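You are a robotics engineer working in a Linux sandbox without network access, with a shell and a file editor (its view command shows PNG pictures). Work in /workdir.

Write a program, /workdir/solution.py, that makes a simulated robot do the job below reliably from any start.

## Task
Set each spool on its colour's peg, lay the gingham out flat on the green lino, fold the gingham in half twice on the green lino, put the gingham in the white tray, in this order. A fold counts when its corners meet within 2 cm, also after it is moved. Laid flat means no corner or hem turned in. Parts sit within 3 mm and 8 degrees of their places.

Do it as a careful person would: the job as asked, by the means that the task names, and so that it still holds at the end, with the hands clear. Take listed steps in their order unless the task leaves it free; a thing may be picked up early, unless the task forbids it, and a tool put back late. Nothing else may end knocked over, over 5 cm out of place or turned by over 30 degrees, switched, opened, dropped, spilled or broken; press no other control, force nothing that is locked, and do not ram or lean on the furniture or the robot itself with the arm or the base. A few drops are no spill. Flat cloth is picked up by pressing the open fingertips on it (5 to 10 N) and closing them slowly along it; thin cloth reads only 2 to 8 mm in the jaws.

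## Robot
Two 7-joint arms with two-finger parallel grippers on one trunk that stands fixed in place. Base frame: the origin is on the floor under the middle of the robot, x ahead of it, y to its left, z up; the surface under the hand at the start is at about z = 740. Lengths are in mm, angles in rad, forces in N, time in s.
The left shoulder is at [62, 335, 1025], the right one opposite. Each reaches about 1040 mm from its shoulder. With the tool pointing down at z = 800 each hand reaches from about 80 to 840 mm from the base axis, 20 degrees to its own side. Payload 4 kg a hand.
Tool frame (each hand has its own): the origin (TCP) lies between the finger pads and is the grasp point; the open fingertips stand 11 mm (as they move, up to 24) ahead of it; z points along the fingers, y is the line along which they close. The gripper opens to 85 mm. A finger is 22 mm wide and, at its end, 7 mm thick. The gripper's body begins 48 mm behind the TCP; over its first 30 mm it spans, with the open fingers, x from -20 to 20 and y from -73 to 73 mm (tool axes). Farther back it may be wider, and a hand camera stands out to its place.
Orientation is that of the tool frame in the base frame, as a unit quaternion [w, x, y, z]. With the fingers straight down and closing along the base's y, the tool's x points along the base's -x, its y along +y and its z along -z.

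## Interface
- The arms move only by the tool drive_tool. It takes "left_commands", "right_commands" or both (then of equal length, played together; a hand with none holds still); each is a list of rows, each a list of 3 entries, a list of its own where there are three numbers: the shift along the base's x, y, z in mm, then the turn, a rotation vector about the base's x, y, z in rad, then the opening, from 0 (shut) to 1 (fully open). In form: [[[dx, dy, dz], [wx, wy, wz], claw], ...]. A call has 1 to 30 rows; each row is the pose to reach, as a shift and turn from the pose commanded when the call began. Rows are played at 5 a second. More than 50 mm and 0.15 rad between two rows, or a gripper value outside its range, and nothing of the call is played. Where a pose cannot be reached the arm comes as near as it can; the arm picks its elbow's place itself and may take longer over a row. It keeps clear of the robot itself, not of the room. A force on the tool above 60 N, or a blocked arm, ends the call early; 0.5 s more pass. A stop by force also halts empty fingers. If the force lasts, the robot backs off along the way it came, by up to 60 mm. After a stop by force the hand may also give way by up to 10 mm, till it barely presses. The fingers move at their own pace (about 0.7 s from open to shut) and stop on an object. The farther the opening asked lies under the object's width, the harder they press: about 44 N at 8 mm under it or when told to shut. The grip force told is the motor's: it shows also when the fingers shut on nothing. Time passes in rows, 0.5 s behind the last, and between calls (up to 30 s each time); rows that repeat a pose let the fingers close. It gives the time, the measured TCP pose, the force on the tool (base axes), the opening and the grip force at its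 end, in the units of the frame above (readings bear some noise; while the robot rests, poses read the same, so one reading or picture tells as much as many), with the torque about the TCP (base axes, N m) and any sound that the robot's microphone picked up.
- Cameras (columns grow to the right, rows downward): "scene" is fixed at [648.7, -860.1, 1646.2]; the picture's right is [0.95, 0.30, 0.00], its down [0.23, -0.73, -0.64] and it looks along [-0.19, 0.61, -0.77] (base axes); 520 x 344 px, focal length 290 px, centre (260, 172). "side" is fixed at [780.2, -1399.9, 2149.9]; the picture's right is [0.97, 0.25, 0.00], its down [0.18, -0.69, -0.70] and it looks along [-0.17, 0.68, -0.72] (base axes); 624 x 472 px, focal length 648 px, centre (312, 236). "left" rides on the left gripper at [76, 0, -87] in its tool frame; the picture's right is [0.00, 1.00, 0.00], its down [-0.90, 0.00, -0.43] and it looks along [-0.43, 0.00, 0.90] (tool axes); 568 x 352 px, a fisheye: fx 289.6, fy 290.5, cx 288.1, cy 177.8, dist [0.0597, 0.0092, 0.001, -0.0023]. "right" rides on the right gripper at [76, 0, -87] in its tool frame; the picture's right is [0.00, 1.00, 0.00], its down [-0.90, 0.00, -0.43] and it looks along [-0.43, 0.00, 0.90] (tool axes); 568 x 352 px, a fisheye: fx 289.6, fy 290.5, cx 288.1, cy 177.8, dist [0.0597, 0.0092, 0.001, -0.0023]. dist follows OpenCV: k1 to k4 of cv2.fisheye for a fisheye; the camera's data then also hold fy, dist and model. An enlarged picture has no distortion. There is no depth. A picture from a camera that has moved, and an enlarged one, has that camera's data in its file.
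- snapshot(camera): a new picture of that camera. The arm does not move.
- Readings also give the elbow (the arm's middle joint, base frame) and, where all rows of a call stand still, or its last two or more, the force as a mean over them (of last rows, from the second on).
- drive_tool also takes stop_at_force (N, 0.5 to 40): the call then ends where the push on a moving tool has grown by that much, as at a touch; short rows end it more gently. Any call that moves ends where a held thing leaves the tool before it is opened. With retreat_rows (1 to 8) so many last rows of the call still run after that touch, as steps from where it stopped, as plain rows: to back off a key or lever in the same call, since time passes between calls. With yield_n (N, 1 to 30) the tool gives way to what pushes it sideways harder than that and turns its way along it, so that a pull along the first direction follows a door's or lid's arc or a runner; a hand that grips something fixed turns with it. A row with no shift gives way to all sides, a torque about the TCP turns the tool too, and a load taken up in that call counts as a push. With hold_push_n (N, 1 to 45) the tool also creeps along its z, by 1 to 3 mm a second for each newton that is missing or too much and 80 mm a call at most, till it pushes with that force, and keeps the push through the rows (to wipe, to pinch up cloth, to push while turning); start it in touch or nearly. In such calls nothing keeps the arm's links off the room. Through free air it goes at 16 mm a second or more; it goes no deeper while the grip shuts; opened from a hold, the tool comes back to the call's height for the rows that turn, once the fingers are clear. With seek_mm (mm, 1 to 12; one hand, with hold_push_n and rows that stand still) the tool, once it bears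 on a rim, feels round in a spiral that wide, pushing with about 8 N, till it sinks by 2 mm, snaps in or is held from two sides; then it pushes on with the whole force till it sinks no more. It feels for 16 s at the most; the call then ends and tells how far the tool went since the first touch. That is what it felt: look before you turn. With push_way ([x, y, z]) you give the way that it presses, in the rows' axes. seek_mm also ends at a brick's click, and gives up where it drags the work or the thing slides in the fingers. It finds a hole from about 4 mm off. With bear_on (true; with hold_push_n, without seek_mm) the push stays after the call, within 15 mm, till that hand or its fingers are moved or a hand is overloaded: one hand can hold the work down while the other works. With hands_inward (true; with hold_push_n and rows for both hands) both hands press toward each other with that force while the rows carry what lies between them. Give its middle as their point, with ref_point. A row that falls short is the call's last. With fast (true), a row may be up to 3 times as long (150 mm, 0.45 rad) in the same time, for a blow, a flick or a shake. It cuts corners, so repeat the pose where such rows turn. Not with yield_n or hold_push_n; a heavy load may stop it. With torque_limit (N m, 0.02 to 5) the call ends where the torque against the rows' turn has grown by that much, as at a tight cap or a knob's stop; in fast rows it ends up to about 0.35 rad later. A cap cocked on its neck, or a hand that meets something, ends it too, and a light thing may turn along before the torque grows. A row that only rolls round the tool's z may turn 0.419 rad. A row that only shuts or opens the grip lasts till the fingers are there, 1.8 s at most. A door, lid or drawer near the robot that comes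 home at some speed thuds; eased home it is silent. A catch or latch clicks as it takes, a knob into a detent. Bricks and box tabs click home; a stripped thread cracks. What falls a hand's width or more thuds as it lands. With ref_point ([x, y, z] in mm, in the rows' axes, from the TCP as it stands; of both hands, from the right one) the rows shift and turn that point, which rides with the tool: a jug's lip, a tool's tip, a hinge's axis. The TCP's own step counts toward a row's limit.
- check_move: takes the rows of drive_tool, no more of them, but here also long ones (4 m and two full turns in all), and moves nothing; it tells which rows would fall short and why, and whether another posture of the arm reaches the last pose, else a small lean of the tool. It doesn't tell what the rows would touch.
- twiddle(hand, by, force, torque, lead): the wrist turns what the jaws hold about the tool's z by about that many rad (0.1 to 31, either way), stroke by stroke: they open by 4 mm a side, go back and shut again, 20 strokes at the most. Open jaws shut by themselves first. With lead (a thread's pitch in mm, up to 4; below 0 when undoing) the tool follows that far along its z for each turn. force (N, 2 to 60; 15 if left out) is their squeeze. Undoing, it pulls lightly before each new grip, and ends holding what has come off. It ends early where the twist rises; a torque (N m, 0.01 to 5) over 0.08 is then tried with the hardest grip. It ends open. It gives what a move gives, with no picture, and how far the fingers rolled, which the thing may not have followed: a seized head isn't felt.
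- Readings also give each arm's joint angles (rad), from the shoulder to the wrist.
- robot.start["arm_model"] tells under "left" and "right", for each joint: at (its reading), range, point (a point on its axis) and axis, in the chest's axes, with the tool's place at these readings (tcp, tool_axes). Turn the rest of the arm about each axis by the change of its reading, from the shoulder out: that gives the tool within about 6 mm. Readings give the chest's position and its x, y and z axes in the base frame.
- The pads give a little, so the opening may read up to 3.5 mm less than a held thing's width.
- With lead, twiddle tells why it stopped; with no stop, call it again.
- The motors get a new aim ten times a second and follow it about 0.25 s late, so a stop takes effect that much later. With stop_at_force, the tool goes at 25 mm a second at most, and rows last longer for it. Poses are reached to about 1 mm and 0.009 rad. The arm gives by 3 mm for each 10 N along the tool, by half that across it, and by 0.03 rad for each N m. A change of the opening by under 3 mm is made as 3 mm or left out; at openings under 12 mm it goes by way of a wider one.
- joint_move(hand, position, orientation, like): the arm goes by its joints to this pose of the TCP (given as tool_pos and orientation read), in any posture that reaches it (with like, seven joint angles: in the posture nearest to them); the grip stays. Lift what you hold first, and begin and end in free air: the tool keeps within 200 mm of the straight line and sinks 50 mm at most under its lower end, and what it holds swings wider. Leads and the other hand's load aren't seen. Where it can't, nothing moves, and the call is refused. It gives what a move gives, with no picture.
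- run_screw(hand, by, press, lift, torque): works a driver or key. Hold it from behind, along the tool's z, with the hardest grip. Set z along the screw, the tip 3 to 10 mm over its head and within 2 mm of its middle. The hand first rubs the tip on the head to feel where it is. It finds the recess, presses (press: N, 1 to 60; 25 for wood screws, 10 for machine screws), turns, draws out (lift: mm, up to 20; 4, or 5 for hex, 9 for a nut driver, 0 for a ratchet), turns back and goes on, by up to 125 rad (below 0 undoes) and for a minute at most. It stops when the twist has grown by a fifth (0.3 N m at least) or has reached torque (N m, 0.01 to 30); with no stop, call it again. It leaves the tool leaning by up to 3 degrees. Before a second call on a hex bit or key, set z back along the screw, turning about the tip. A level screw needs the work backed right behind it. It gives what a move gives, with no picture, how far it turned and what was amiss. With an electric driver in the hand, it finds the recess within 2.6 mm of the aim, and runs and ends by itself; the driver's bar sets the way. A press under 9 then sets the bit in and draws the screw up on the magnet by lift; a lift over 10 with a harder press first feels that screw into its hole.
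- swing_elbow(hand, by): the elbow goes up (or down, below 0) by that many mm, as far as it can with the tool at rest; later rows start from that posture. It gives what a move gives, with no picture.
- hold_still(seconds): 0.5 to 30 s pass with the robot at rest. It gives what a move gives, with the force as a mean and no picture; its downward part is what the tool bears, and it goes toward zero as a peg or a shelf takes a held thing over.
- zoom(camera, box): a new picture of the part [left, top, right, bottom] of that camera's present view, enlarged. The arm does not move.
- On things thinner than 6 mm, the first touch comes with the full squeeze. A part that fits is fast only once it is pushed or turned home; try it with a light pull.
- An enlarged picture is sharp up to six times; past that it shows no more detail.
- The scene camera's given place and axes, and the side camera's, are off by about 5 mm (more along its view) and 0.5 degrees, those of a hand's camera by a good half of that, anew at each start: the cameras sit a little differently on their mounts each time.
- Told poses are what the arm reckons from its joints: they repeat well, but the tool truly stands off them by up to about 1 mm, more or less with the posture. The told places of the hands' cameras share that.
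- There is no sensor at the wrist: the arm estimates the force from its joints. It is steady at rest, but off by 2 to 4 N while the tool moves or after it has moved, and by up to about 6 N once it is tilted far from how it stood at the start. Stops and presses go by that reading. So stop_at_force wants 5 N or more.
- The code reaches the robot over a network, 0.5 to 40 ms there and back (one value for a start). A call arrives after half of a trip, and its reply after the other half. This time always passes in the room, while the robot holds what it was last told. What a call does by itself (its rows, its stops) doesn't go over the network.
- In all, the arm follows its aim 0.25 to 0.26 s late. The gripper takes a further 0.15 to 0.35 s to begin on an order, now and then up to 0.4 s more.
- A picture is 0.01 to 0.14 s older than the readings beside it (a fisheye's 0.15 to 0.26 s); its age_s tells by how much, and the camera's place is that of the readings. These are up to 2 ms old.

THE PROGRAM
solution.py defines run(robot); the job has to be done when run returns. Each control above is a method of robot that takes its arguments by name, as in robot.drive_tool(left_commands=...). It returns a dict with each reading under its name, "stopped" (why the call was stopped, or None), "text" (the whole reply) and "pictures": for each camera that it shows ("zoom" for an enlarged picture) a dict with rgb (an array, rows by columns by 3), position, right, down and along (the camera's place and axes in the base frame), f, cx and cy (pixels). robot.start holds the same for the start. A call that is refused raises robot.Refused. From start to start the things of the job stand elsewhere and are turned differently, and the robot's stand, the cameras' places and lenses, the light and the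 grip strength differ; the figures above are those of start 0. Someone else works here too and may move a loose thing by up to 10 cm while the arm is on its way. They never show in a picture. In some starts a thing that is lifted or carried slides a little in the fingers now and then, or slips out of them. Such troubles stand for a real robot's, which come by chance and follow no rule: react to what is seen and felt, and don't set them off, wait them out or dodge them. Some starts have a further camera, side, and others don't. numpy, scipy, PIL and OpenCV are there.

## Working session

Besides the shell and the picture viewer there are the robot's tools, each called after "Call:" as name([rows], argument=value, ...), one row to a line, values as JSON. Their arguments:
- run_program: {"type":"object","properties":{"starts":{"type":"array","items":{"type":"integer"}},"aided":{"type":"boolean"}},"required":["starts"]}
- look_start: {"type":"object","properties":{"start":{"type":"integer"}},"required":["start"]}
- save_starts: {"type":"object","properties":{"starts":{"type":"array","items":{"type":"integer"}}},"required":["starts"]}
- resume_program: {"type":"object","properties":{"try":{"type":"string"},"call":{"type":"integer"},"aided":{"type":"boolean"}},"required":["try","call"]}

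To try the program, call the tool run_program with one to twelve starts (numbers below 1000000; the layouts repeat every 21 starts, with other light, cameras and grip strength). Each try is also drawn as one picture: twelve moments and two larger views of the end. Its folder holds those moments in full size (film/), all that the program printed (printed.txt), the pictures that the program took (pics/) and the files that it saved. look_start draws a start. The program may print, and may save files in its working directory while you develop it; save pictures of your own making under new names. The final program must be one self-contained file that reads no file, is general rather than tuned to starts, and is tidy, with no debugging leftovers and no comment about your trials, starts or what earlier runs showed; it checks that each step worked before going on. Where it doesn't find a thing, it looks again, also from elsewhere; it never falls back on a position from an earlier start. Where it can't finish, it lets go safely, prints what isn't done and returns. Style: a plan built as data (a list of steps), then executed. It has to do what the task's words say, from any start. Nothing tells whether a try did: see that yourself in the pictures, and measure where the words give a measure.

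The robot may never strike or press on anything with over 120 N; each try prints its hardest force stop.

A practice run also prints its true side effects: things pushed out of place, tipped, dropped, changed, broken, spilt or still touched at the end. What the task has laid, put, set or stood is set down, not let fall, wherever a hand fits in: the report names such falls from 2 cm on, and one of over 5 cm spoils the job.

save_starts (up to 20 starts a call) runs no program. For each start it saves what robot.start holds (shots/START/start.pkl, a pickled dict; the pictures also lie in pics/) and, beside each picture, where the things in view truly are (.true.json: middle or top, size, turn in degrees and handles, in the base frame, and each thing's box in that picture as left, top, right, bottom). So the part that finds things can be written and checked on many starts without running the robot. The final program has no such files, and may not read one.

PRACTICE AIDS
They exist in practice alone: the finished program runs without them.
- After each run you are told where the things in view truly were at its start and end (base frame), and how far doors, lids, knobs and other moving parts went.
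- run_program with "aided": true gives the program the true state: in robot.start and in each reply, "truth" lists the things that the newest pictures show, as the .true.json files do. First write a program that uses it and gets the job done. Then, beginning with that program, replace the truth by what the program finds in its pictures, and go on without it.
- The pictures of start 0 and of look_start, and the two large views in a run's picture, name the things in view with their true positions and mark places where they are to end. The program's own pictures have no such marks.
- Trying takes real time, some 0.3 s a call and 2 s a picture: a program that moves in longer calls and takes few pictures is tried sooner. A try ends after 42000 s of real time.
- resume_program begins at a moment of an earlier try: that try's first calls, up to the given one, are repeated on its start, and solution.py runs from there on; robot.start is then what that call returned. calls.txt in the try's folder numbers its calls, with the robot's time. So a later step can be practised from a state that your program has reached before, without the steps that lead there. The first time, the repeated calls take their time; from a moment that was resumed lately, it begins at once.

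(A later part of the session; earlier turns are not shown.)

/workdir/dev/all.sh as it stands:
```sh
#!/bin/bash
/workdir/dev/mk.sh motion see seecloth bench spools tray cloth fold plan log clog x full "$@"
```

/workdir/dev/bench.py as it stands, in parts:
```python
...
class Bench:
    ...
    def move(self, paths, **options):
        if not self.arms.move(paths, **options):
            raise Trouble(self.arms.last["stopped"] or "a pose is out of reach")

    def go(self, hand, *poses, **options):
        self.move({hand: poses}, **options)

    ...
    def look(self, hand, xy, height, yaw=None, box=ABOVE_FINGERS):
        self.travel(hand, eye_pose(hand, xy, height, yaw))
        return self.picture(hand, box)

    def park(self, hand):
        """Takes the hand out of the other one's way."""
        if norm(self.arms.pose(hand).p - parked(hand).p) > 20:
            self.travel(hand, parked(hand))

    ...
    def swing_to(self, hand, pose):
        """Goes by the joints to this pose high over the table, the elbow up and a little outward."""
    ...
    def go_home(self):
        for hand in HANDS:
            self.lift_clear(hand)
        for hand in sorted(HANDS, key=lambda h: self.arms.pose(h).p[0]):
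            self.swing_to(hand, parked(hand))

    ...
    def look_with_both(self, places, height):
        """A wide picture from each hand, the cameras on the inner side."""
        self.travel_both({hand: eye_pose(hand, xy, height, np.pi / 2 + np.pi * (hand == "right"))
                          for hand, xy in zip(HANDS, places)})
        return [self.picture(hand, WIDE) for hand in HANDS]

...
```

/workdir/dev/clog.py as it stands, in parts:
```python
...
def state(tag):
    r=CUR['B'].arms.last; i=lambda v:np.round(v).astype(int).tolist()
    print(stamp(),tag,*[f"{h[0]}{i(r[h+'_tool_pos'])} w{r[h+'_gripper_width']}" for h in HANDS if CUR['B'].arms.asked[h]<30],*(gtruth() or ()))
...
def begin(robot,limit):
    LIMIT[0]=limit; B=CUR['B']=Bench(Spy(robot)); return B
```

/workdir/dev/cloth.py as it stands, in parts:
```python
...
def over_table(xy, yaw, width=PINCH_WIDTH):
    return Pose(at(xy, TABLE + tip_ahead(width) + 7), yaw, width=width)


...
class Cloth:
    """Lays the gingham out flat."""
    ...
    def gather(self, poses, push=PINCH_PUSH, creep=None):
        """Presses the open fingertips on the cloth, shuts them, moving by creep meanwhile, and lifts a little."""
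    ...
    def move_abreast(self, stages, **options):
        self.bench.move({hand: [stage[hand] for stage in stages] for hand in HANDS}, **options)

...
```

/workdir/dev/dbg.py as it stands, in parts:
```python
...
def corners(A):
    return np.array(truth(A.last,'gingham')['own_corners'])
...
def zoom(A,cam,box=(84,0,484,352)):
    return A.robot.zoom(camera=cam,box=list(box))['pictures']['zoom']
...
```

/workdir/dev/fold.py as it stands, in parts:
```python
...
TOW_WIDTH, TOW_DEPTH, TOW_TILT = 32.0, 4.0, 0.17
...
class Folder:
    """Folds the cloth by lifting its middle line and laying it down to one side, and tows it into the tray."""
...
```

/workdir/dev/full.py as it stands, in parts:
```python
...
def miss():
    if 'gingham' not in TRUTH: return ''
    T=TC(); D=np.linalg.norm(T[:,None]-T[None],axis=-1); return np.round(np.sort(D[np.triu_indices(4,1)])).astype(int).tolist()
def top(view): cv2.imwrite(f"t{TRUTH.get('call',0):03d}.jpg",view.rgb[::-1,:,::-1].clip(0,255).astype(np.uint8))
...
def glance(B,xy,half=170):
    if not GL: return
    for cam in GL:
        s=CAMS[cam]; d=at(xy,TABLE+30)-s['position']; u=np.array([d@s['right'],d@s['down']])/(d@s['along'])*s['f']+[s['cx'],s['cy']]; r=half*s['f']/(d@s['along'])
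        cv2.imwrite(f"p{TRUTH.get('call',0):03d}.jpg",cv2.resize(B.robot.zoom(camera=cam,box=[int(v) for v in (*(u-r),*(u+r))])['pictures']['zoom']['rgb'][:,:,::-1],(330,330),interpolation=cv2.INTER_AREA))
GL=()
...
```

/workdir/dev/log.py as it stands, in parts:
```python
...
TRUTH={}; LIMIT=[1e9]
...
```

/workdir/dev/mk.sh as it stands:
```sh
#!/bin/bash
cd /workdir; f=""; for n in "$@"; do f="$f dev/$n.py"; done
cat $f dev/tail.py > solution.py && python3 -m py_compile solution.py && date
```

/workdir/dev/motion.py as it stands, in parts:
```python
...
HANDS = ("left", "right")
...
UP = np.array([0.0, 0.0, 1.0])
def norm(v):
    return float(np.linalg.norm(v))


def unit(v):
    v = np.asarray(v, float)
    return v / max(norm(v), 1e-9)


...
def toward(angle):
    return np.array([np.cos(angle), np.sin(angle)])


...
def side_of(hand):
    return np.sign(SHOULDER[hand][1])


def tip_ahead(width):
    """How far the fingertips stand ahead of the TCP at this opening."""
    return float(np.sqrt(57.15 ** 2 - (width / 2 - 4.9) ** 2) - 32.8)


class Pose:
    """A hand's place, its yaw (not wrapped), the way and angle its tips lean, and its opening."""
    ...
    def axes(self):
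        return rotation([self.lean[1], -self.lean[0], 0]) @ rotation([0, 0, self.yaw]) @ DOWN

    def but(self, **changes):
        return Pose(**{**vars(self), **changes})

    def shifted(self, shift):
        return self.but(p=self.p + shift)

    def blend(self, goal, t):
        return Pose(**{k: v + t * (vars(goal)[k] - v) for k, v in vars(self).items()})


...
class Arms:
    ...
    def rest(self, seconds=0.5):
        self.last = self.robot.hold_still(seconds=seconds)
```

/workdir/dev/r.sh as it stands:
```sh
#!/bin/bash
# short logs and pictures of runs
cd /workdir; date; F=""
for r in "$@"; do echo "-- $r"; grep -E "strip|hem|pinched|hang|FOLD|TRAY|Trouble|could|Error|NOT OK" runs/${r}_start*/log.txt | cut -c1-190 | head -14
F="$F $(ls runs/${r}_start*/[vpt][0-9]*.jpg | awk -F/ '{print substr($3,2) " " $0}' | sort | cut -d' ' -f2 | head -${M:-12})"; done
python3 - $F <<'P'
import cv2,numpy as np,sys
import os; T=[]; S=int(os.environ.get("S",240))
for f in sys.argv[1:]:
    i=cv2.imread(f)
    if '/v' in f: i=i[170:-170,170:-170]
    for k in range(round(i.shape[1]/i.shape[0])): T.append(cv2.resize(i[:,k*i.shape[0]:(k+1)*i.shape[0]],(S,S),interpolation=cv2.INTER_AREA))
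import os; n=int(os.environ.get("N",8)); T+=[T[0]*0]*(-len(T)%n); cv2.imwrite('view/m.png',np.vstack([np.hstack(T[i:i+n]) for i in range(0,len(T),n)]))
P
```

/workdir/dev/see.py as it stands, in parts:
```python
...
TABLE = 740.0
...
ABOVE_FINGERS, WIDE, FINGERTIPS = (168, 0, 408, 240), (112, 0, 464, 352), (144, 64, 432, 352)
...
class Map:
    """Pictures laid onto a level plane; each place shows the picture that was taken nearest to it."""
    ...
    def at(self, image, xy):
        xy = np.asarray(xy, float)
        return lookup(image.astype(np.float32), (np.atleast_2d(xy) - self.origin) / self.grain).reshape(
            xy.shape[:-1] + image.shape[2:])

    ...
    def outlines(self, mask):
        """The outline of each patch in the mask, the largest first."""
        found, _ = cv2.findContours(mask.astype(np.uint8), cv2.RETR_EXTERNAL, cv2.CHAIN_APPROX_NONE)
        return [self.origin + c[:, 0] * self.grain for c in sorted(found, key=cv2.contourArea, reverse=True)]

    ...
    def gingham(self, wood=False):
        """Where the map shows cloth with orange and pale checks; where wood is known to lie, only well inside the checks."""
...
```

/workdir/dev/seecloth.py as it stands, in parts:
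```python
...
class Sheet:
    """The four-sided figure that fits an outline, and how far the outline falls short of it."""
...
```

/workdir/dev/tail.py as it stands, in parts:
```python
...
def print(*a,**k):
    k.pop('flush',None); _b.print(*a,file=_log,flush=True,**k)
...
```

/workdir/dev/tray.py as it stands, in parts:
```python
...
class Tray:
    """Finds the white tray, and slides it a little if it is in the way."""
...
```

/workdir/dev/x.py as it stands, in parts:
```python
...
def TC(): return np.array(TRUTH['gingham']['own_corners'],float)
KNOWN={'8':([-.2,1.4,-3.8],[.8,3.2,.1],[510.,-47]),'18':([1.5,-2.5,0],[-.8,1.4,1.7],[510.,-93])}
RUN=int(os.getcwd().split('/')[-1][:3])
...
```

View /workdir/view/m.png

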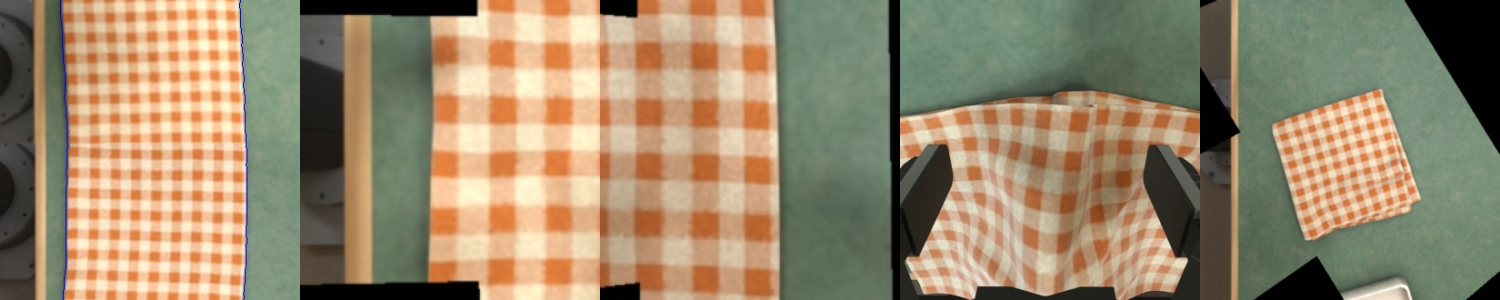

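```bash
cd /workdir; cat dev/e76.py; sed -n 1,30p dev/e74.py | cut -c1-260; for r in 188 189; do grep -vE "^ |Trace" runs/${r}_start8/log.txt | cut -c1-250 | head -14; done; S=300 N=5 M=12 dev/r.sh 188 189 >/dev/null
```

```text
def mouth(B):
    cv2.imwrite(f"p{TRUTH.get('call',0):03d}.jpg",cv2.resize(cv2.rotate(B.robot.zoom(camera='left',box=[204,125,364,285])['pictures']['zoom']['rgb'][:,:,::-1].copy(),cv2.ROTATE_90_CLOCKWISE),(330,330),interpolation=cv2.INTER_AREA))
def run(robot):
    global GL; GL=()
    B=begin(robot,3000); l,r,p=KNOWN[os.getcwd().split('start')[-1]]; B.offsets={'left':np.array(l),'right':np.array(r)}
    A=B.arms; A.rest(); C=Cloth(B,None,None); F=Folder(C,None); C.place=np.array(p)
    P=dict(seed=45,w0=85,w1=42,at=55,push=8,tilt=.92,deep=22,open=56,off=0,otilt=.6,drag=280,stop=0,endz=18,lift=0); P.update(VAR.get(RUN,{})); print(P)
    O,Q=np.array([674,-47.5]),np.array([480.5,-48]); r=unit(O-Q); a=across(r); line=heading(r); half=178
    q0=Q+P['off']*a; o0=O-16*r
    def hanger(xy,z,w):
        q=Pose((0,0,0),line+.5*np.pi,P['tilt']*r,w); n=q.axes[:,1]*-np.sign(q.axes[2,1])
        return q.but(p=at(xy,TABLE+z)-tip_ahead(w)*q.axes[:,2]-w/2*n)
    low=7*np.sin(P['tilt'])+1.5
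    arch=edge_pose(Hold(0.,.4,P['at'],P['w0']),'left',q0,line+np.pi); op=reachable('right',over_table(o0,line+np.pi,44).shifted(6*UP))
    B.park('right'); B.swing_to('left',arch.shifted(at(-60*r,170))); B.swing_to('right',op.shifted(150*UP))
    C.pinch({'right':op},12); C.rise(['right'],P['seed']-28); state('pinched O'); 
    B.go('left',arch.shifted(50*UP)); peek(B,['left'],box=(154,80,422,348)); B.go('left',arch)
    C.press(['left'],P['push']); C.bear({'left':[A.pose('left').but(width=w) for w in np.linspace(P['w0'],P['w1'],4)[1:]]},P['push']); state('hem arch')
    A.go('left',A.pose('left').shifted(6*UP)); A.grip({'left':P['w1']+14}); C.rise(['left'],50)
    wait=hanger(q0-25*r,low,P['open']); B.go('left',wait.shifted(70*UP),wait.shifted(15*UP),wait); A.rest(); mouth(B)
    B.go('left',hanger(q0+P['deep']*r,low,P['open']),step=8); state(f"hem in {A.force('left')}"); mouth(B)
    if P['lift']: C.rise(['left'],P['lift'])
    A.grip({'left':0}); state('pinched'); mouth(B)
    if P['stop']==1 or A.opening('left')<2.3: return
    h0=A.pose('left'); qh=h0.p+tip_ahead(0)*h0.axes[:,2]
    def stage(u,z,t=0.,dz=0):
        o=tilted(Pose((0,0,0),line+np.pi,width=0),at(t*P['otilt']*r,0)); o=reachable('right',o.but(p=at(o0+u*a,TABLE+z+8)))
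        return {'left':hanger(qh[:2]+u*a,z+dz,0),'right':o.shifted(at(o0+u*a,TABLE+z)-held_point(o))}
    u0=130; u1=u0-P['drag']
    C.move_abreast([stage(0,60),stage(0,120),stage(0,half+25),stage(u0,half+25,1)],step=30); A.rest(1); state(f'hang {uv(-a)}'); GL=('side',); glance(B,Q+90*r+u0*a+[0,90],200)
    if P['stop']: return
    C.move_abreast([stage(u0,half,1),stage(u1+.65*P['drag'],half-33,1)]+[stage(u1+b,z,1,dz) for b,z,dz in ((60,42,0),(30,28,0),(0,22,P['endz']-22))],step=25); state(f'laid {miss()} {uv(-a)}')
    A.grip({'left':12}); B.go('left',A.pose('left').shifted(at(-45*r,0)),A.pose('left').shifted(at(-45*r,60)),step=10); state(f'hem out {miss()} {uv(-a)}')
    A.move({'right':[A.pose('right').but(width=22)]*2})
    A.move({'right':[A.pose('right').shifted(at(-s*.5*a,s)) for s in (25,70)]},step=12); state(f'FOLD {miss()} {uv(-a)}')
    B.go_home(); c=Q+90*r+(u1+90)*a; top(Map([B.look('right',c,330,box=WIDE)],TABLE+8,c,130,.5))
VAR={188:dict(),189:dict(seed=80,w1=50)}
def fold1(C,F,end_x=600):
    A=C.arms; F.take_middle(FIRST_FOLD)
    left,right=(held_point(A.pose(h))[:2] for h in HANDS); mid,gap=(left+right)/2,norm(left-right)+1; turn=wrap(heading(left-right)-np.pi/2)
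    def stage(xy,z,angle=np.pi/2):
        return {h:reachable(h,within_reach(h,Pose(at(xy+side_of(h)*gap/2*toward(angle),TABLE+z+HELD_AHEAD),angle+FIRST_FOLD.holds[h].roll,width=0))) for h in HANDS}
    way=np.array([1.,0]); end=np.array([end_x,C.place[1]]); drag=290; start=end-drag*way; D=F.depth; F.spine_way=way
    C.move_abreast([stage(mid,z,np.pi/2+turn) for z in (110,D+25)]+[stage(start,D+25)],step=30); A.rest(1.0); state('hang')
    C.move_abreast([stage(start,D),stage(end-.65*drag*way,D-33)]+[stage(end-b*way,z) for b,z in ((60,38),(35,23),(15,20))],step=25)
    A.grip({h:34 for h in HANDS}); C.press(HANDS,3); C.bear({h:[A.pose(h).shifted(at(20*way,0))] for h in HANDS},3)
    A.move({h:[A.pose(h).shifted(at(8*way,z)) for z in (20,60)] for h in HANDS},step=15); state(f'left {miss()}')
def run(robot):
    global GL; GL=()
    B=begin(robot,3000); l,r,p=KNOWN[os.getcwd().split('start')[-1]]; B.offsets={'left':np.array(l),'right':np.array(r)}
    A=B.arms; A.rest(); C=Cloth(B,None,None); F=Folder(C,None); C.place=np.array(p)
    P=dict(flat=0,arch=38,at=85,push=10,tilt=.92,deep=6,open=56,off=15,otilt=.6,drag=280,stop=0,endz=18); P.update(VAR.get(RUN,{})); print(P)
    def see(x):
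        v=C.view=Map(B.look_with_both([np.array([x,-47+115*side_of(h)]) for h in HANDS],470),TABLE+2,(x,-47),330)
        C.sheet=Sheet(v.outlines(v.gingham(v.xy[...,0]<305))[0]); print(C.sheet.sides)
    if P['flat']: see(510.); fold1(C,F,660)
    see(560.); state('strip'); O,_,Q,_=C.sheet.edge_middles(np.array([1.,0])); r=unit(O-Q); a=across(r); line=heading(r); print(O,Q); half=C.sheet.extent(a).mean()/2
    q0=Q+P['off']*a
    def hanger(xy,z,w):
        q=Pose((0,0,0),line+.5*np.pi,P['tilt']*r,w); n=q.axes[:,1]*-np.sign(q.axes[2,1])
        return q.but(p=at(xy,TABLE+z)-tip_ahead(w)*q.axes[:,2]-w/2*n)
    low=7*np.sin(P['tilt'])+1.5
    wait=hanger(q0-22*r,low,P['open']); arch=over_table(q0+P['at']*r,line+np.pi,85).shifted(4*UP)
    B.park('right'); B.swing_to('left',wait.shifted(at(30*r,150))); B.swing_to('right',arch.shifted(at(50*r,150))); print(A.last['left_joint angles'],A.last['right_joint angles'])
    B.move({'left':[wait.shifted(40*UP),wait],'right':[arch.shifted(40*UP),arch]}); print(A.last['left_joint angles'],A.last['left_elbow'],A.force('left'))
    C.press(['right'],P['push']); C.bear({'right':[A.pose('right').but(width=w) for w in np.linspace(85,P['arch'],4)[1:]]},P['push']); state('hem arch'); peek(B,box=(154,80,422,348))
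    B.go('left',hanger(q0+P['deep']*r,low,P['open']),step=8); state(f"hem in {A.force('left')}"); peek(B,box=(154,80,422,348))
{'seed': 45, 'w0': 85, 'w1': 42, 'at': 55, 'push': 8, 'tilt': 0.92, 'deep': 22, 'open': 56, 'off': 0, 'otilt': 0.6, 'drag': 280, 'stop': 0, 'endz': 18, 'lift': 0}
[10 t312]   NOT OK {'right': (array([662., -47., 794.]), 3.15, array([0., 0.]), array([658., -47., 783.]), 3.15, [0.271, 1.143, -0.487, 0.88, 0.475, 1.206, -0.66])} None []
[10 t312] pinched r[658, -47, 783] w2.8 [[509, 132, 743], [504, -221, 743], [512, -225, 741], [511, 126, 741]] 0.47
[11 t313] pinched O r[657, -47, 799] w2.8 [[509, 132, 743], [505, -221, 743], [512, -225, 741], [511, 126, 741]] 0.47
[16 t320] hem arch r[658, -47, 800] w2.8 [[498, 103, 743], [499, -199, 743], [506, -204, 741], [502, 98, 741]] 0.42
[23 t329] hem in [-1.1  2.7  1.6] r[658, -46, 800] w2.8 [[500, 109, 743], [499, -201, 743], [505, -205, 741], [503, 103, 741]] 0.43
[25 t331] pinched l[503, -48, 780] w2.8 r[658, -47, 800] w2.8 [[500, 109, 743], [498, -200, 743], [505, -205, 741], [503, 103, 741]] 0.42
[28 t335] hang ('u', [44, -19, -14, -10], 'v', [-14, -11, 3, 23]) l[503, 82, 958] w2.8 r[658, 75, 953] w2.8 [[464, 113, 798], [467, 50, 810], [481, 55, 786], [501, 59, 782]] 0.09
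[30 t340] laid [19, 30, 31, 32, 48, 57] ('u', [19, -27, 0, 9], 'v', [-4, -18, -4, 26]) l[503, -198, 773] w2.8 r[658, -204, 772] w2.8 [[468, -48, 741], [454, -94, 741], [468, -67, 742], [498, -57, 741]] 0.25
[32 t344] hem out [19, 30, 31, 32, 48, 57] ('u', [19, -27, 0, 9], 'v', [-4, -18, -4, 26]) l[458, -197, 832] w12.0 r[658, -204, 772] w2.8 [[467, -47, 741], [453, -93, 741], [467, -66, 741], [497, -57, 741]] 0.26
[34 t347] FOLD [19, 30, 31, 32, 48, 57] ('u', [19, -27, 0, 9], 'v', [-4, -18, -4, 26]) l[458, -197, 832] w12.0 r[659, -239, 842] w22.0 [[467, -47, 741], [453, -93, 741], [467, -66, 741], [497, -57, 741]] 0.27
{'seed': 80, 'w0': 85, 'w1': 50, 'at': 55, 'push': 8, 'tilt': 0.92, 'deep': 22, 'open': 56, 'off': 0, 'otilt': 0.6, 'drag': 280, 'stop': 0, 'endz': 18, 'lift': 0}
[10 t312]   NOT OK {'right': (array([662., -48., 794.]), 3.14, array([0., 0.]), array([658., -49., 784.]), 3.15, [0.258, 1.141, -0.503, 0.89, 0.483, 1.199, -0.667])} None []
[10 t312] pinched r[658, -49, 784] w2.8 [[506, 130, 743], [507, -223, 743], [514, -227, 741], [510, 123, 741]] 0.47
[11 t313] pinched O r[658, -48, 836] w2.8 [[518, 124, 743], [521, -218, 743], [528, -222, 741], [521, 117, 741]] 0.44
[16 t318] hem arch r[658, -48, 836] w2.8 [[514, 105, 743], [520, -201, 744], [528, -205, 741], [518, 100, 741]] 0.4
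[23 t328] hem in [-0.7  3.  -0.5] r[658, -48, 836] w2.8 [[516, 110, 743], [523, -205, 743], [530, -209, 741], [520, 105, 741]] 0.41
[25 t330] pinched l[504, -48, 781] w2.4 r[658, -48, 836] w2.8 [[516, 109, 743], [523, -205, 743], [530, -209, 741], [520, 104, 741]] 0.4
[28 t334] hang ('u', [21, -15, -14, 8], 'v', [-12, -10, 7, 15]) l[503, 82, 957] w2.4 r[658, 76, 952] w2.8 [[475, 75, 798], [478, 39, 803], [495, 41, 787], [502, 63, 803]] 0.11
[30 t338] laid [19, 31, 42, 47, 60, 63] ('u', [31, -29, -15, 12], 'v', [0, -19, -7, 25]) l[504, -198, 773] w2.4 r[659, -205, 772] w2.8 [[479, -31, 741], [460, -91, 741], [472, -77, 744], [504, -50, 741]] 0.26
[32 t342] hem out [19, 31, 42, 47, 60, 63] ('u', [31, -29, -15, 12], 'v', [1, -19, -7, 25]) l[459, -198, 833] w12.4 r[658, -205, 772] w2.8 [[480, -30, 741], [460, -90, 741], [472, -76, 744], [504, -49, 741]] 0.26
[34 t346] FOLD [19, 31, 42, 47, 60, 63] ('u', [31, -29, -15, 12], 'v', [0, -19, -7, 25]) l[459, -198, 833] w12.4 r[659, -239, 843] w21.6 [[479, -30, 741], [460, -90, 741], [472, -76, 744], [504, -49, 741]] 0.27
```

View /workdir/view/m.png

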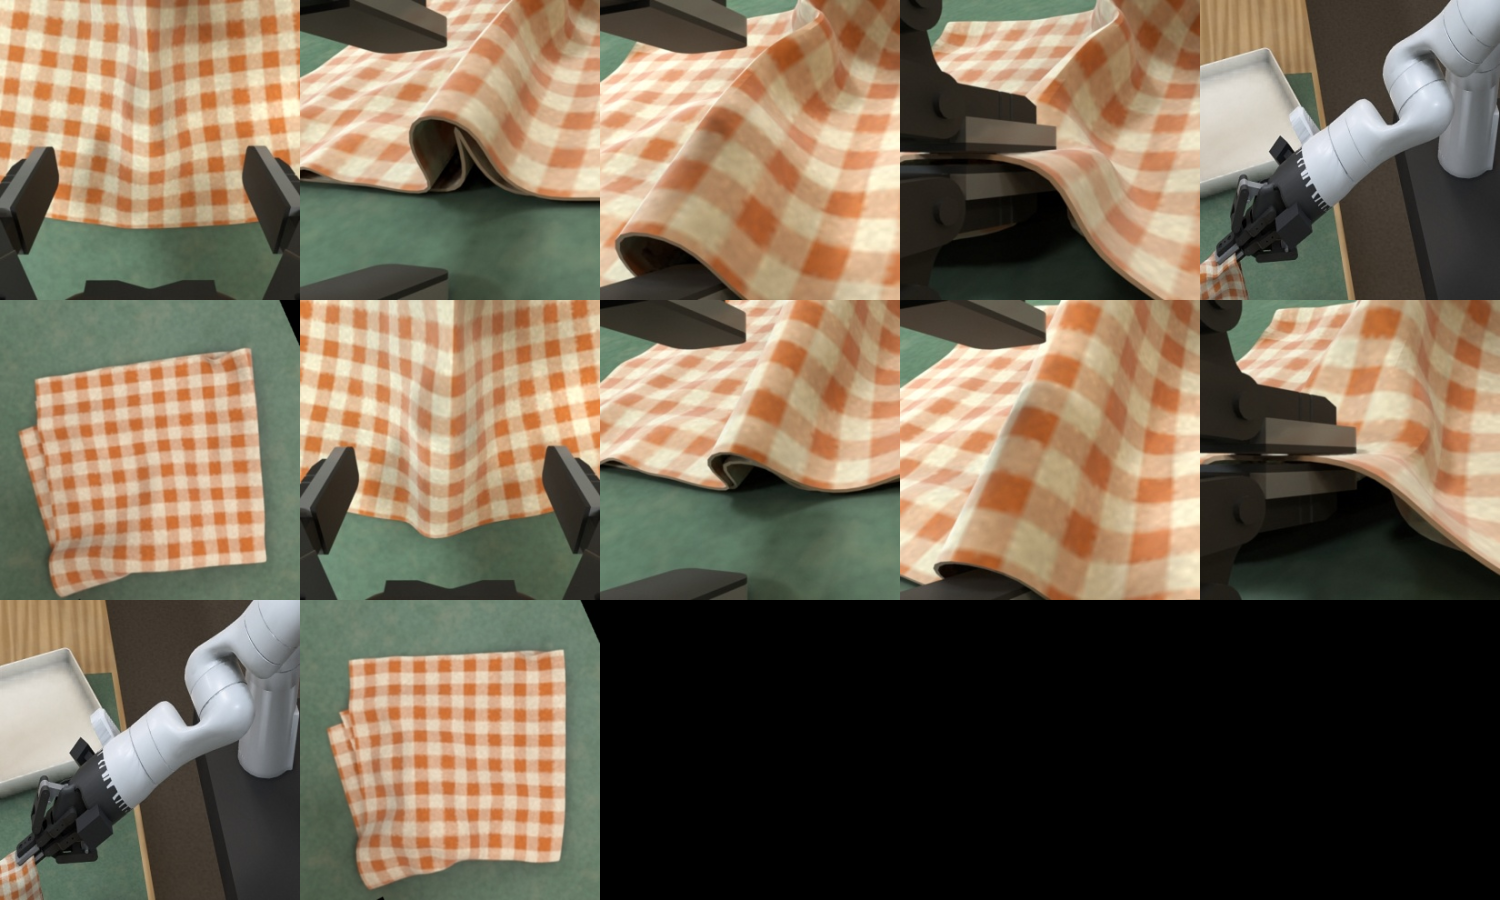

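```bash
cd /workdir && cat > dev/e80.py <<'EOF'
def eye(B,hand,box=WIDE):
    cv2.imwrite(f"p{TRUTH.get('call',0):03d}.jpg",cv2.resize(B.robot.zoom(camera=hand,box=list(box))['pictures']['zoom']['rgb'][:,:,::-1],(330,330),interpolation=cv2.INTER_AREA))
def setup(robot):
    B=begin(robot,3000); l,r,p=KNOWN[os.getcwd().split('start')[-1]]; B.offsets={'left':np.array(l),'right':np.array(r)}
    B.arms.rest(); T=Tray(B); C=Cloth(B,None,T); F=Folder(C,T)
    C.place,C.strip,C.near_end,C.far_end=np.array([510.,-47]),(-269.,173.),308.,780.; T.middle,T.way=np.array([478.,-430]),toward(np.radians(-73.5))
    return B,B.arms,C,F
def see(B,C,x,y=-47):
    v=C.view=Map(B.look_with_both([np.array([x,y+115*side_of(h)]) for h in HANDS],470),TABLE+2,(x,y),330)
    C.sheet=Sheet(v.outlines(v.gingham(v.xy[...,0]<308))[0]); print(C.sheet.corners.round().tolist()); return C.sheet
def run(robot):
    global GL; GL=()
    B,A,C,F=setup(robot); P=dict(); P.update(VAR.get(RUN,{}))
    S=see(B,C,420.); M=min(S.corners,key=lambda c:c[0]+c[1]); way=np.array([-1.,0]); print('M',M)
    B.park('right')
    hitch=M-4*way+[0,13]
    pose=over_table(hitch+22*TOW_TILT*way,np.pi/2,32).but(lean=-TOW_TILT*way).shifted(8*UP)
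    C.gather({'left':pose},creep=at(-.42*32*way,0))
    B.swing_to('right',Pose(at(M+[60,-230],TABLE+190),np.pi+.9,(.3,.75)))
    for dx,dy,z in ((20,15,100),(50,30,160),(80,30,205),(100,10,240)):
        B.go('left',Pose(at(M+[dx,dy],TABLE+z),np.pi/2,(0,-.3),0),step=20); A.rest(); state('hem up'); eye(B,'right'); GL=('side',); glance(B,M+[80,120],200)
VAR={}
EOF
dev/all.sh e80; grep -n "WIDE\|FINGERTIPS\|ABOVE_FINGERS" dev/see.py | head
```

```text
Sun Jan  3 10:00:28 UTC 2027
8:ABOVE_FINGERS, WIDE, FINGERTIPS = (168, 0, 408, 240), (112, 0, 464, 352), (144, 64, 432, 352)
```

Call:
resume_program(try="169_start8", call=168, aided=true)

```text
start 8: the program ran to its end; ended at 369 s after 29 calls; force stops 0; side effects: cover fabric is still touched; picture: runs/202_start8/film.png
truly, at the start (base frame, mm): red linen spool middle [493.0, 207.0, 769.0], turned -90.0 degrees; green linen spool middle [641.0, 231.0, 769.0], turned -14.0 degrees; blue linen spool middle [373.0, 207.0, 769.0], turned -90.0 degrees; yellow linen spool middle [433.0, 207.0, 769.0], turned -90.0 degrees; black linen spool middle [553.0, 207.0, 769.0], turned -90.0 degrees; gingham middle [778.0, 235.0, 759.0], its own corners [[781.0, 200.0, 742.0], [794.0, 108.0, 756.0], [798.0, 100.0, 763.0], [672.0, 289.0, 741.0]], 27% lying open; green lino top [590.0, -85.0, 740.0], turned -90.0 degrees; fabric tray top [476.0, -430.0, 744.0], turned -73.0 degrees; thread stand middle [493.0, 295.0, 772.0], turned -90.0 degrees; thread board middle [493.0, 255.0, 744.0], turned -90.0 degrees; white tray middle [476.0, -430.0, 755.0], turned -73.0 degrees; yellow painting t-shirt middle [766.0, -410.0, 775.0], its own corners (two of the hem, then the upper outer ends) [[847.0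, -415.0, 742.0], [771.0, -433.0, 741.0], [750.0, -312.0, 741.0], [827.0, -483.0, 743.0]], the middle of its top edge [674.0, -357.0, 742.0], 17% lying open
truly, at the end (base frame, mm): red linen spool middle [493.0, 207.0, 769.0], turned -90.0 degrees; green linen spool middle [672.0, 236.0, 754.0], turned -90.0 degrees; blue linen spool middle [373.0, 207.0, 769.0], turned -90.0 degrees; yellow linen spool middle [433.0, 207.0, 769.0], turned -90.0 degrees; black linen spool middle [553.0, 207.0, 769.0], turned -90.0 degrees; gingham middle [430.0, -135.0, 803.0], its own corners [[482.0, 23.0, 742.0], [418.0, -285.0, 795.0], [423.0, -292.0, 799.0], [487.0, 16.0, 748.0]], 27% lying open; green lino top [590.0, -85.0, 740.0], turned -90.0 degrees; fabric tray top [476.0, -430.0, 744.0], turned -73.0 degrees; white tray middle [476.0, -430.0, 755.0], turned -73.0 degrees; wing nut middle [627.0, -620.0, 751.0], turned -10.0 degrees; black collar middle [595.0, -665.0, 746.0], turned -90.0 degrees; black collar middle [660.0, -665.0, 746.0], turned -90.0 degrees; wing nut middle [692.0, -620.0, 751.0], turned 7.0 degrees; yellow painting t-shirt middle [766.0, -410.0, 775.0], its own corners (two of the hem, then the upper outer ends) [[847.0, -415.0, 742.0], [771.0, -433.0, 741.0], [750.0, -312.0, 741.0], [827.0, -483.0, 743.0]], the middle of its top edge [674.0, -357.0, 742.0], 17% lying open; red journal middle [665.0, -745.0, 801.0], turned -180.0 degrees; black collar middle [725.0, -665.0, 746.0], turned -90.0 degrees
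```

```bash
cd /workdir; cut -c1-200 runs/202_start8/log.txt | head; S=380 N=4 M=12 dev/r.sh 202 >/dev/null
```

```text
[[331.0, -223.0], [524.0, -230.0], [517.0, 133.0], [327.0, 125.0]]
M [ 331.3 -223.5]
[12 t355] pinched l[346, -210, 789] w2.8 [[508, 131, 742], [512, -227, 741], [516, -230, 742], [513, 124, 748]] 0.49
[15 t362] hem up l[351, -209, 840] w2.8 [[506, 111, 742], [496, -247, 741], [499, -250, 742], [510, 104, 748]] 0.47
[19 t365] hem up l[381, -194, 900] w2.8 [[505, 98, 742], [474, -259, 744], [479, -263, 748], [509, 91, 748]] 0.39
[23 t367] hem up l[411, -194, 945] w2.8 [[493, 70, 742], [412, -250, 755], [417, -258, 759], [498, 62, 748]] 0.32
[27 t369] hem up l[431, -213, 980] w2.8 [[482, 23, 742], [418, -285, 795], [422, -292, 799], [487, 16, 748]] 0.27
```

View /workdir/view/m.png

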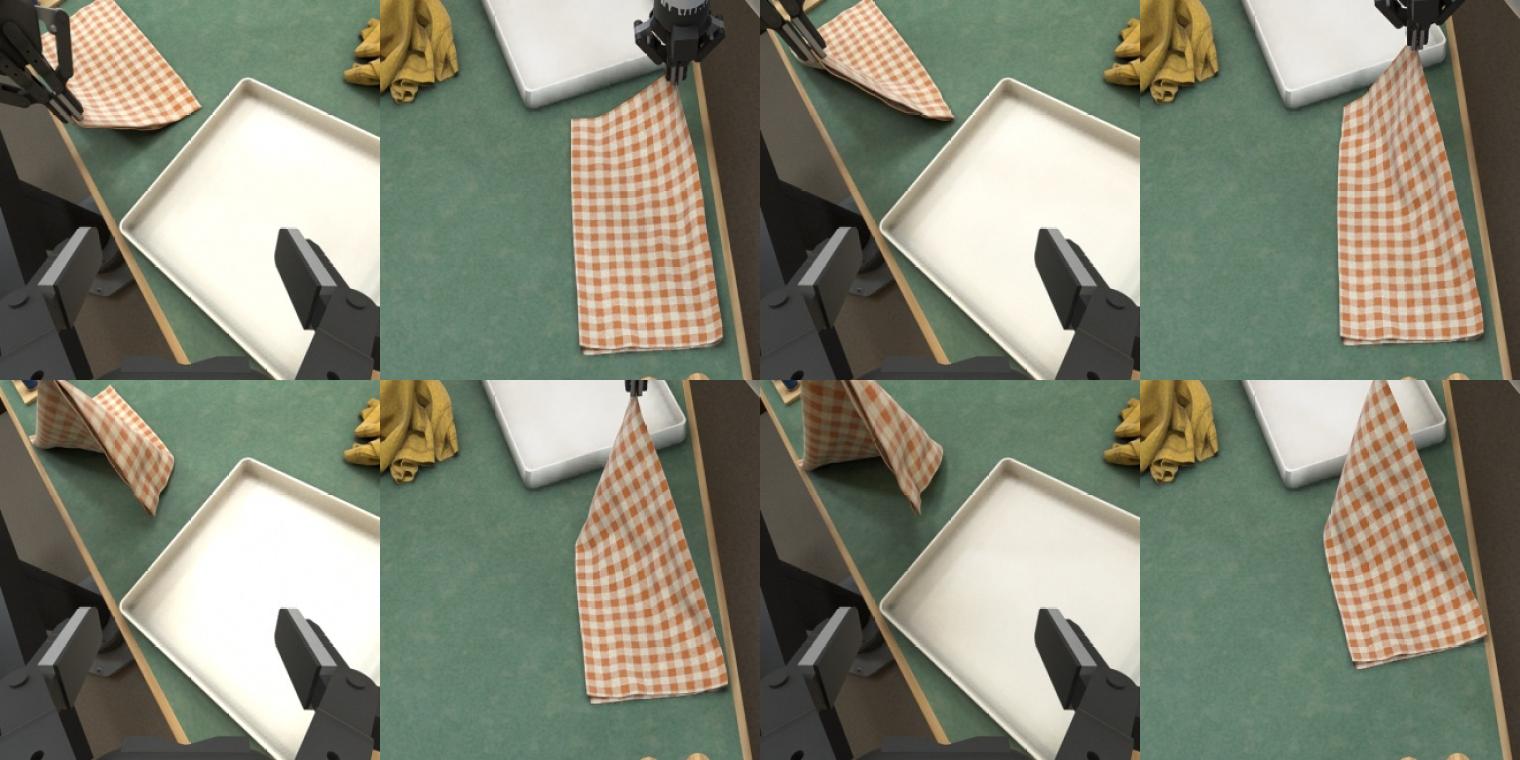

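```bash
cd /workdir
cat > dev/e81.py <<'EOF'
def tip(q): return q.p+tip_ahead(0)*q.axes[:,2]
def by_tip(p,yaw,lean,w=0):
    q=Pose((0,0,0),yaw,lean,w); return q.but(p=np.array(p,float)-tip_ahead(0)*q.axes[:,2])
def run(robot):
    global GL; GL=()
    B,A,C,F=setup(robot); P=dict(lift=(110,55,228),psi=1.4,deep=24,up=14,top=135,back=70,c=0,endz=13,ll=.45,rl=.25,et=.2,stop=0); P.update(VAR.get(RUN,{})); print(P)
    S=see(B,C,420.); M=min(S.corners,key=lambda c:c[0]+c[1]); way=np.array([-1.,0]); print('M',M)
    B.park('right')
    hitch=M-4*way+[0,13]
    pose=over_table(hitch+22*TOW_TILT*way,np.pi/2,32).but(lean=-TOW_TILT*way).shifted(8*UP)
    C.gather({'left':pose},creep=at(-.42*32*way,0))
    dx,dy,z=P['lift']; psi=P['psi']; tilt=1.2
    B.go('left',*[Pose(at(M+[t*dx,t*dy+13],TABLE+h*z),np.pi/2,(0,0),0) for t,h in ((.2,.45),(.55,.75),(1,1))],step=20)
    guess=at(M+[dx-5,dy-55],TABLE+z-175)
    wait=by_tip(guess,psi+np.pi,tilt*toward(psi),85); B.swing_to('right',wait.shifted(at(-70*toward(psi),150))); B.go('right',wait.shifted(-110*wait.axes[:,2])); A.rest(); state('hem up'); eye(B,'right'); print(A.last['right_joint angles'])
    T=TC(); K=T[np.argsort(T[:,1])[:2]].mean(0); m=tip(A.pose('left')); hem=unit(m-K); print('K',K,K-guess,'hem',hem,norm(m-K))
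    grip=by_tip(K+P['up']*hem+P['deep']*wait.axes[:,2],wait.yaw,wait.lean,85)
    B.go('right',grip.shifted(-55*grip.axes[:,2]),grip,step=20); eye(B,'right',FINGERTIPS); A.grip({'right':0}); state('pinched K'); eye(B,'right',FINGERTIPS)
    k=tip(grip)-11*grip.axes[:,2]; gap=norm(m-k)-2; print('gap',gap)
    if P['stop']==1: return
    xs=M[0]+20; yl=M[1]+dy+10
    def stage(y,z,f,rt):
        return {'left':by_tip((xs,y,TABLE+z),np.pi/2+f*np.pi,(P['ll'],0)),'right':by_tip((xs+gap,y,TABLE+z),2*np.pi,(-P['rl']*np.sin(np.pi*f),rt))}
    lev=stage(yl,170,.1,.5); now={h:A.pose(h) for h in HANDS}; st=[]
    for t in (.25,.5,.75,1):
        l=now['left'].blend(lev['left'],t); r=now['right'].blend(lev['right'],t); d=tip(r)-tip(l); r=r.shifted(unit(d)*(gap+(1-t)*(norm(tip(grip)-m)-gap))-d); st.append({'left':l,'right':r})
    C.move_abreast(st,step=25); A.rest(); state('hem level'); GL=('side',); glance(B,M+[80,150],220); print(A.last['right_joint angles'],A.last['left_joint angles'])
    C.move_abreast([stage(yl-P['back'],P['top']-20,.1,.5)],step=20); A.rest(); state('hem back'); glance(B,M+[80,150],220)
    def goal():
        T=TC(); return T[np.argsort(-T[:,1])[:2]].mean(0)
    G=goal(); yf=G[1]-178
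    C.move_abreast([stage(yf-40,P['top'],.35,.2),stage(yf+30,P['top'],.55,0),stage(yf+85,P['top']-40,.8,-P['et'])],step=20); A.rest(); state('hem over'); eye(B,'right'); eye(B,'left'); glance(B,M+[80,220],220)
    T=TC(); G=T[np.argsort(T[:,2])[:2]].mean(0); xs=G[0]-P['up']-gap; ye=G[1]-P['deep']+P['c']; print('G',G)
    C.move_abreast([stage(ye-30,48,1,-P['et']),stage(ye-8,22,1,-P['et']),stage(ye,P['endz'],1,-P['et'])],step=15); A.rest(); state(f'laid {miss()}'); eye(B,'right',FINGERTIPS); eye(B,'left',FINGERTIPS)
    A.grip({h:24 for h in HANDS}); state(f'hem open {miss()}')
    A.move({'left':[A.pose('left').shifted([-d,0,z]) for d,z in ((18,2),(25,25),(25,60))],'right':[A.pose('right').shifted([0,d,z]) for d,z in ((22,2),(32,25),(32,60))]},step=12); state(f'FOLD {miss()}')
    B.go_home(); c=G[:2]-90; top(Map([B.look('right',c,330,box=WIDE)],TABLE+8,c,130,.5))
VAR={}
EOF
sed -n '1,/^def run/p' dev/e80.py | head -n -1 > dev/k.py; dev/all.sh k e81
```

```text
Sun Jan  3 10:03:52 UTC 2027
```

Call:
resume_program(try="169_start8", call=168, aided=true)

```text
start 8: the program ran to its end; ended at 409 s after 45 calls; force stops 0; side effects: none; picture: runs/203_start8/film.png
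truly, at the start (base frame, mm): red linen spool middle [493.0, 207.0, 769.0], turned -90.0 degrees; green linen spool middle [641.0, 231.0, 769.0], turned -14.0 degrees; blue linen spool middle [373.0, 207.0, 769.0], turned -90.0 degrees; yellow linen spool middle [433.0, 207.0, 769.0], turned -90.0 degrees; black linen spool middle [553.0, 207.0, 769.0], turned -90.0 degrees; gingham middle [778.0, 235.0, 759.0], its own corners [[781.0, 200.0, 742.0], [794.0, 108.0, 756.0], [798.0, 100.0, 763.0], [672.0, 289.0, 741.0]], 27% lying open; green lino top [590.0, -85.0, 740.0], turned -90.0 degrees; fabric tray top [476.0, -430.0, 744.0], turned -73.0 degrees; thread stand middle [493.0, 295.0, 772.0], turned -90.0 degrees; thread board middle [493.0, 255.0, 744.0], turned -90.0 degrees; white tray middle [476.0, -430.0, 755.0], turned -73.0 degrees; yellow painting t-shirt middle [766.0, -410.0, 775.0], its own corners (two of the hem, then the upper outer ends) [[847.0, -415.0, 742.0], [771.0, -433.0, 741.0], [750.0, -312.0, 741.0], [827.0, -483.0, 743.0]], the middle of its top edge [674.0, -357.0, 742.0], 17% lying open
truly, at the end (base frame, mm): red linen spool middle [493.0, 207.0, 769.0], turned -90.0 degrees; green linen spool middle [672.0, 236.0, 754.0], turned -90.0 degrees; blue linen spool middle [373.0, 207.0, 769.0], turned -90.0 degrees; yellow linen spool middle [433.0, 207.0, 769.0], turned -90.0 degrees; black linen spool middle [553.0, 207.0, 769.0], turned -90.0 degrees; gingham middle [417.0, -32.0, 745.0], its own corners [[497.0, 60.0, 742.0], [498.0, 55.0, 748.0], [487.0, 68.0, 741.0], [502.0, 53.0, 745.0]], 26% lying open; green lino top [590.0, -85.0, 740.0], turned -90.0 degrees; fabric tray top [476.0, -430.0, 744.0], turned -73.0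 degrees; thread stand middle [493.0, 295.0, 772.0], turned -90.0 degrees; thread board middle [493.0, 255.0, 744.0], turned -90.0 degrees; white tray middle [476.0, -430.0, 755.0], turned -73.0 degrees
```

```bash
cd /workdir; cut -c1-250 runs/203_start8/log.txt | head -30; S=300 N=5 M=15 dev/r.sh 203 >/dev/null
```

```text
{'lift': (110, 55, 228), 'psi': 1.4, 'deep': 24, 'up': 14, 'top': 135, 'back': 70, 'c': 0, 'endz': 13, 'll': 0.45, 'rl': 0.25, 'et': 0.2, 'stop': 0}
[[331.0, -223.0], [524.0, -230.0], [517.0, 133.0], [327.0, 125.0]]
M [ 331.3 -223.5]
[12 t355] pinched l[345, -210, 790] w2.8 [[508, 131, 742], [513, -227, 741], [516, -230, 742], [513, 124, 748]] 0.49
[16 t366] hem up l[441, -156, 968] w2.8 [[492, 97, 742], [409, -177, 774], [416, -193, 778], [497, 91, 748]] 0.28
[-1.471, 1.515, -1.22, 1.88, 0.258, 0.925, 1.742]
K [ 412.5 -185.   776. ] [-23.8  38.5 -17. ] hem [0.2 0.2 1. ] 172.73604917728449
[20 t370] pinched K l[441, -156, 968] w2.8 r[415, -183, 790] w2.4 [[492, 97, 742], [415, -179, 774], [414, -190, 778], [497, 91, 748]] 0.27
gap 159.44814816571022
[23 t376] hem level l[341, -158, 932] w2.8 r[512, -170, 931] w2.4 [[491, 78, 742], [526, -166, 921], [524, -170, 931], [496, 71, 748]] 0.34
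[-0.663, 1.084, -1.48, 1.614, 0.686, 1.141, 2.342] [0.953, 0.674, -0.55, 1.492, 0.881, 1.138, -0.55]
[26 t379] hem back l[341, -229, 876] w2.8 r[512, -240, 877] w2.4 [[499, 57, 742], [526, -236, 867], [524, -240, 877], [504, 49, 748]] 0.4
[29 t384] hem over l[341, -40, 857] w3.2 r[515, -36, 858] w2.4 [[499, 57, 742], [528, -38, 848], [525, -35, 858], [504, 49, 748]] 0.27
G [501.5  53.  745. ]
[34 t387] laid [11, 11, 29, 35, 40, 45] l[318, 29, 774] w3.2 r[487, 34, 777] w2.4 [[496, 61, 742], [501, 31, 768], [497, 34, 778], [500, 53, 749]] 0.25
[37 t388] hem open [11, 14, 35, 43, 43, 48] l[318, 29, 774] w24.4 r[487, 34, 776] w23.6 [[497, 61, 741], [493, 38, 777], [481, 43, 783], [502, 53, 747]] 0.26
[38 t389]   NOT OK {'left': (array([292.,  29., 834.]), 4.71, array([ 0.5, -0. ]), array([304.,  29., 776.]), 4.71, [1.677, 0.719, 0.637, 2.3, 0.267, 0.056, -3.039]), 'right': (array([487.,  66., 836.]), 6.28, array([-0. , -0.2]), array([487.,  56., 
[38 t389] FOLD [8, 9, 13, 17, 22, 23] l[304, 29, 776] w24.4 r[487, 56, 779] w23.6 [[497, 60, 742], [499, 54, 753], [487, 63, 761], [502, 53, 746]] 0.26
```

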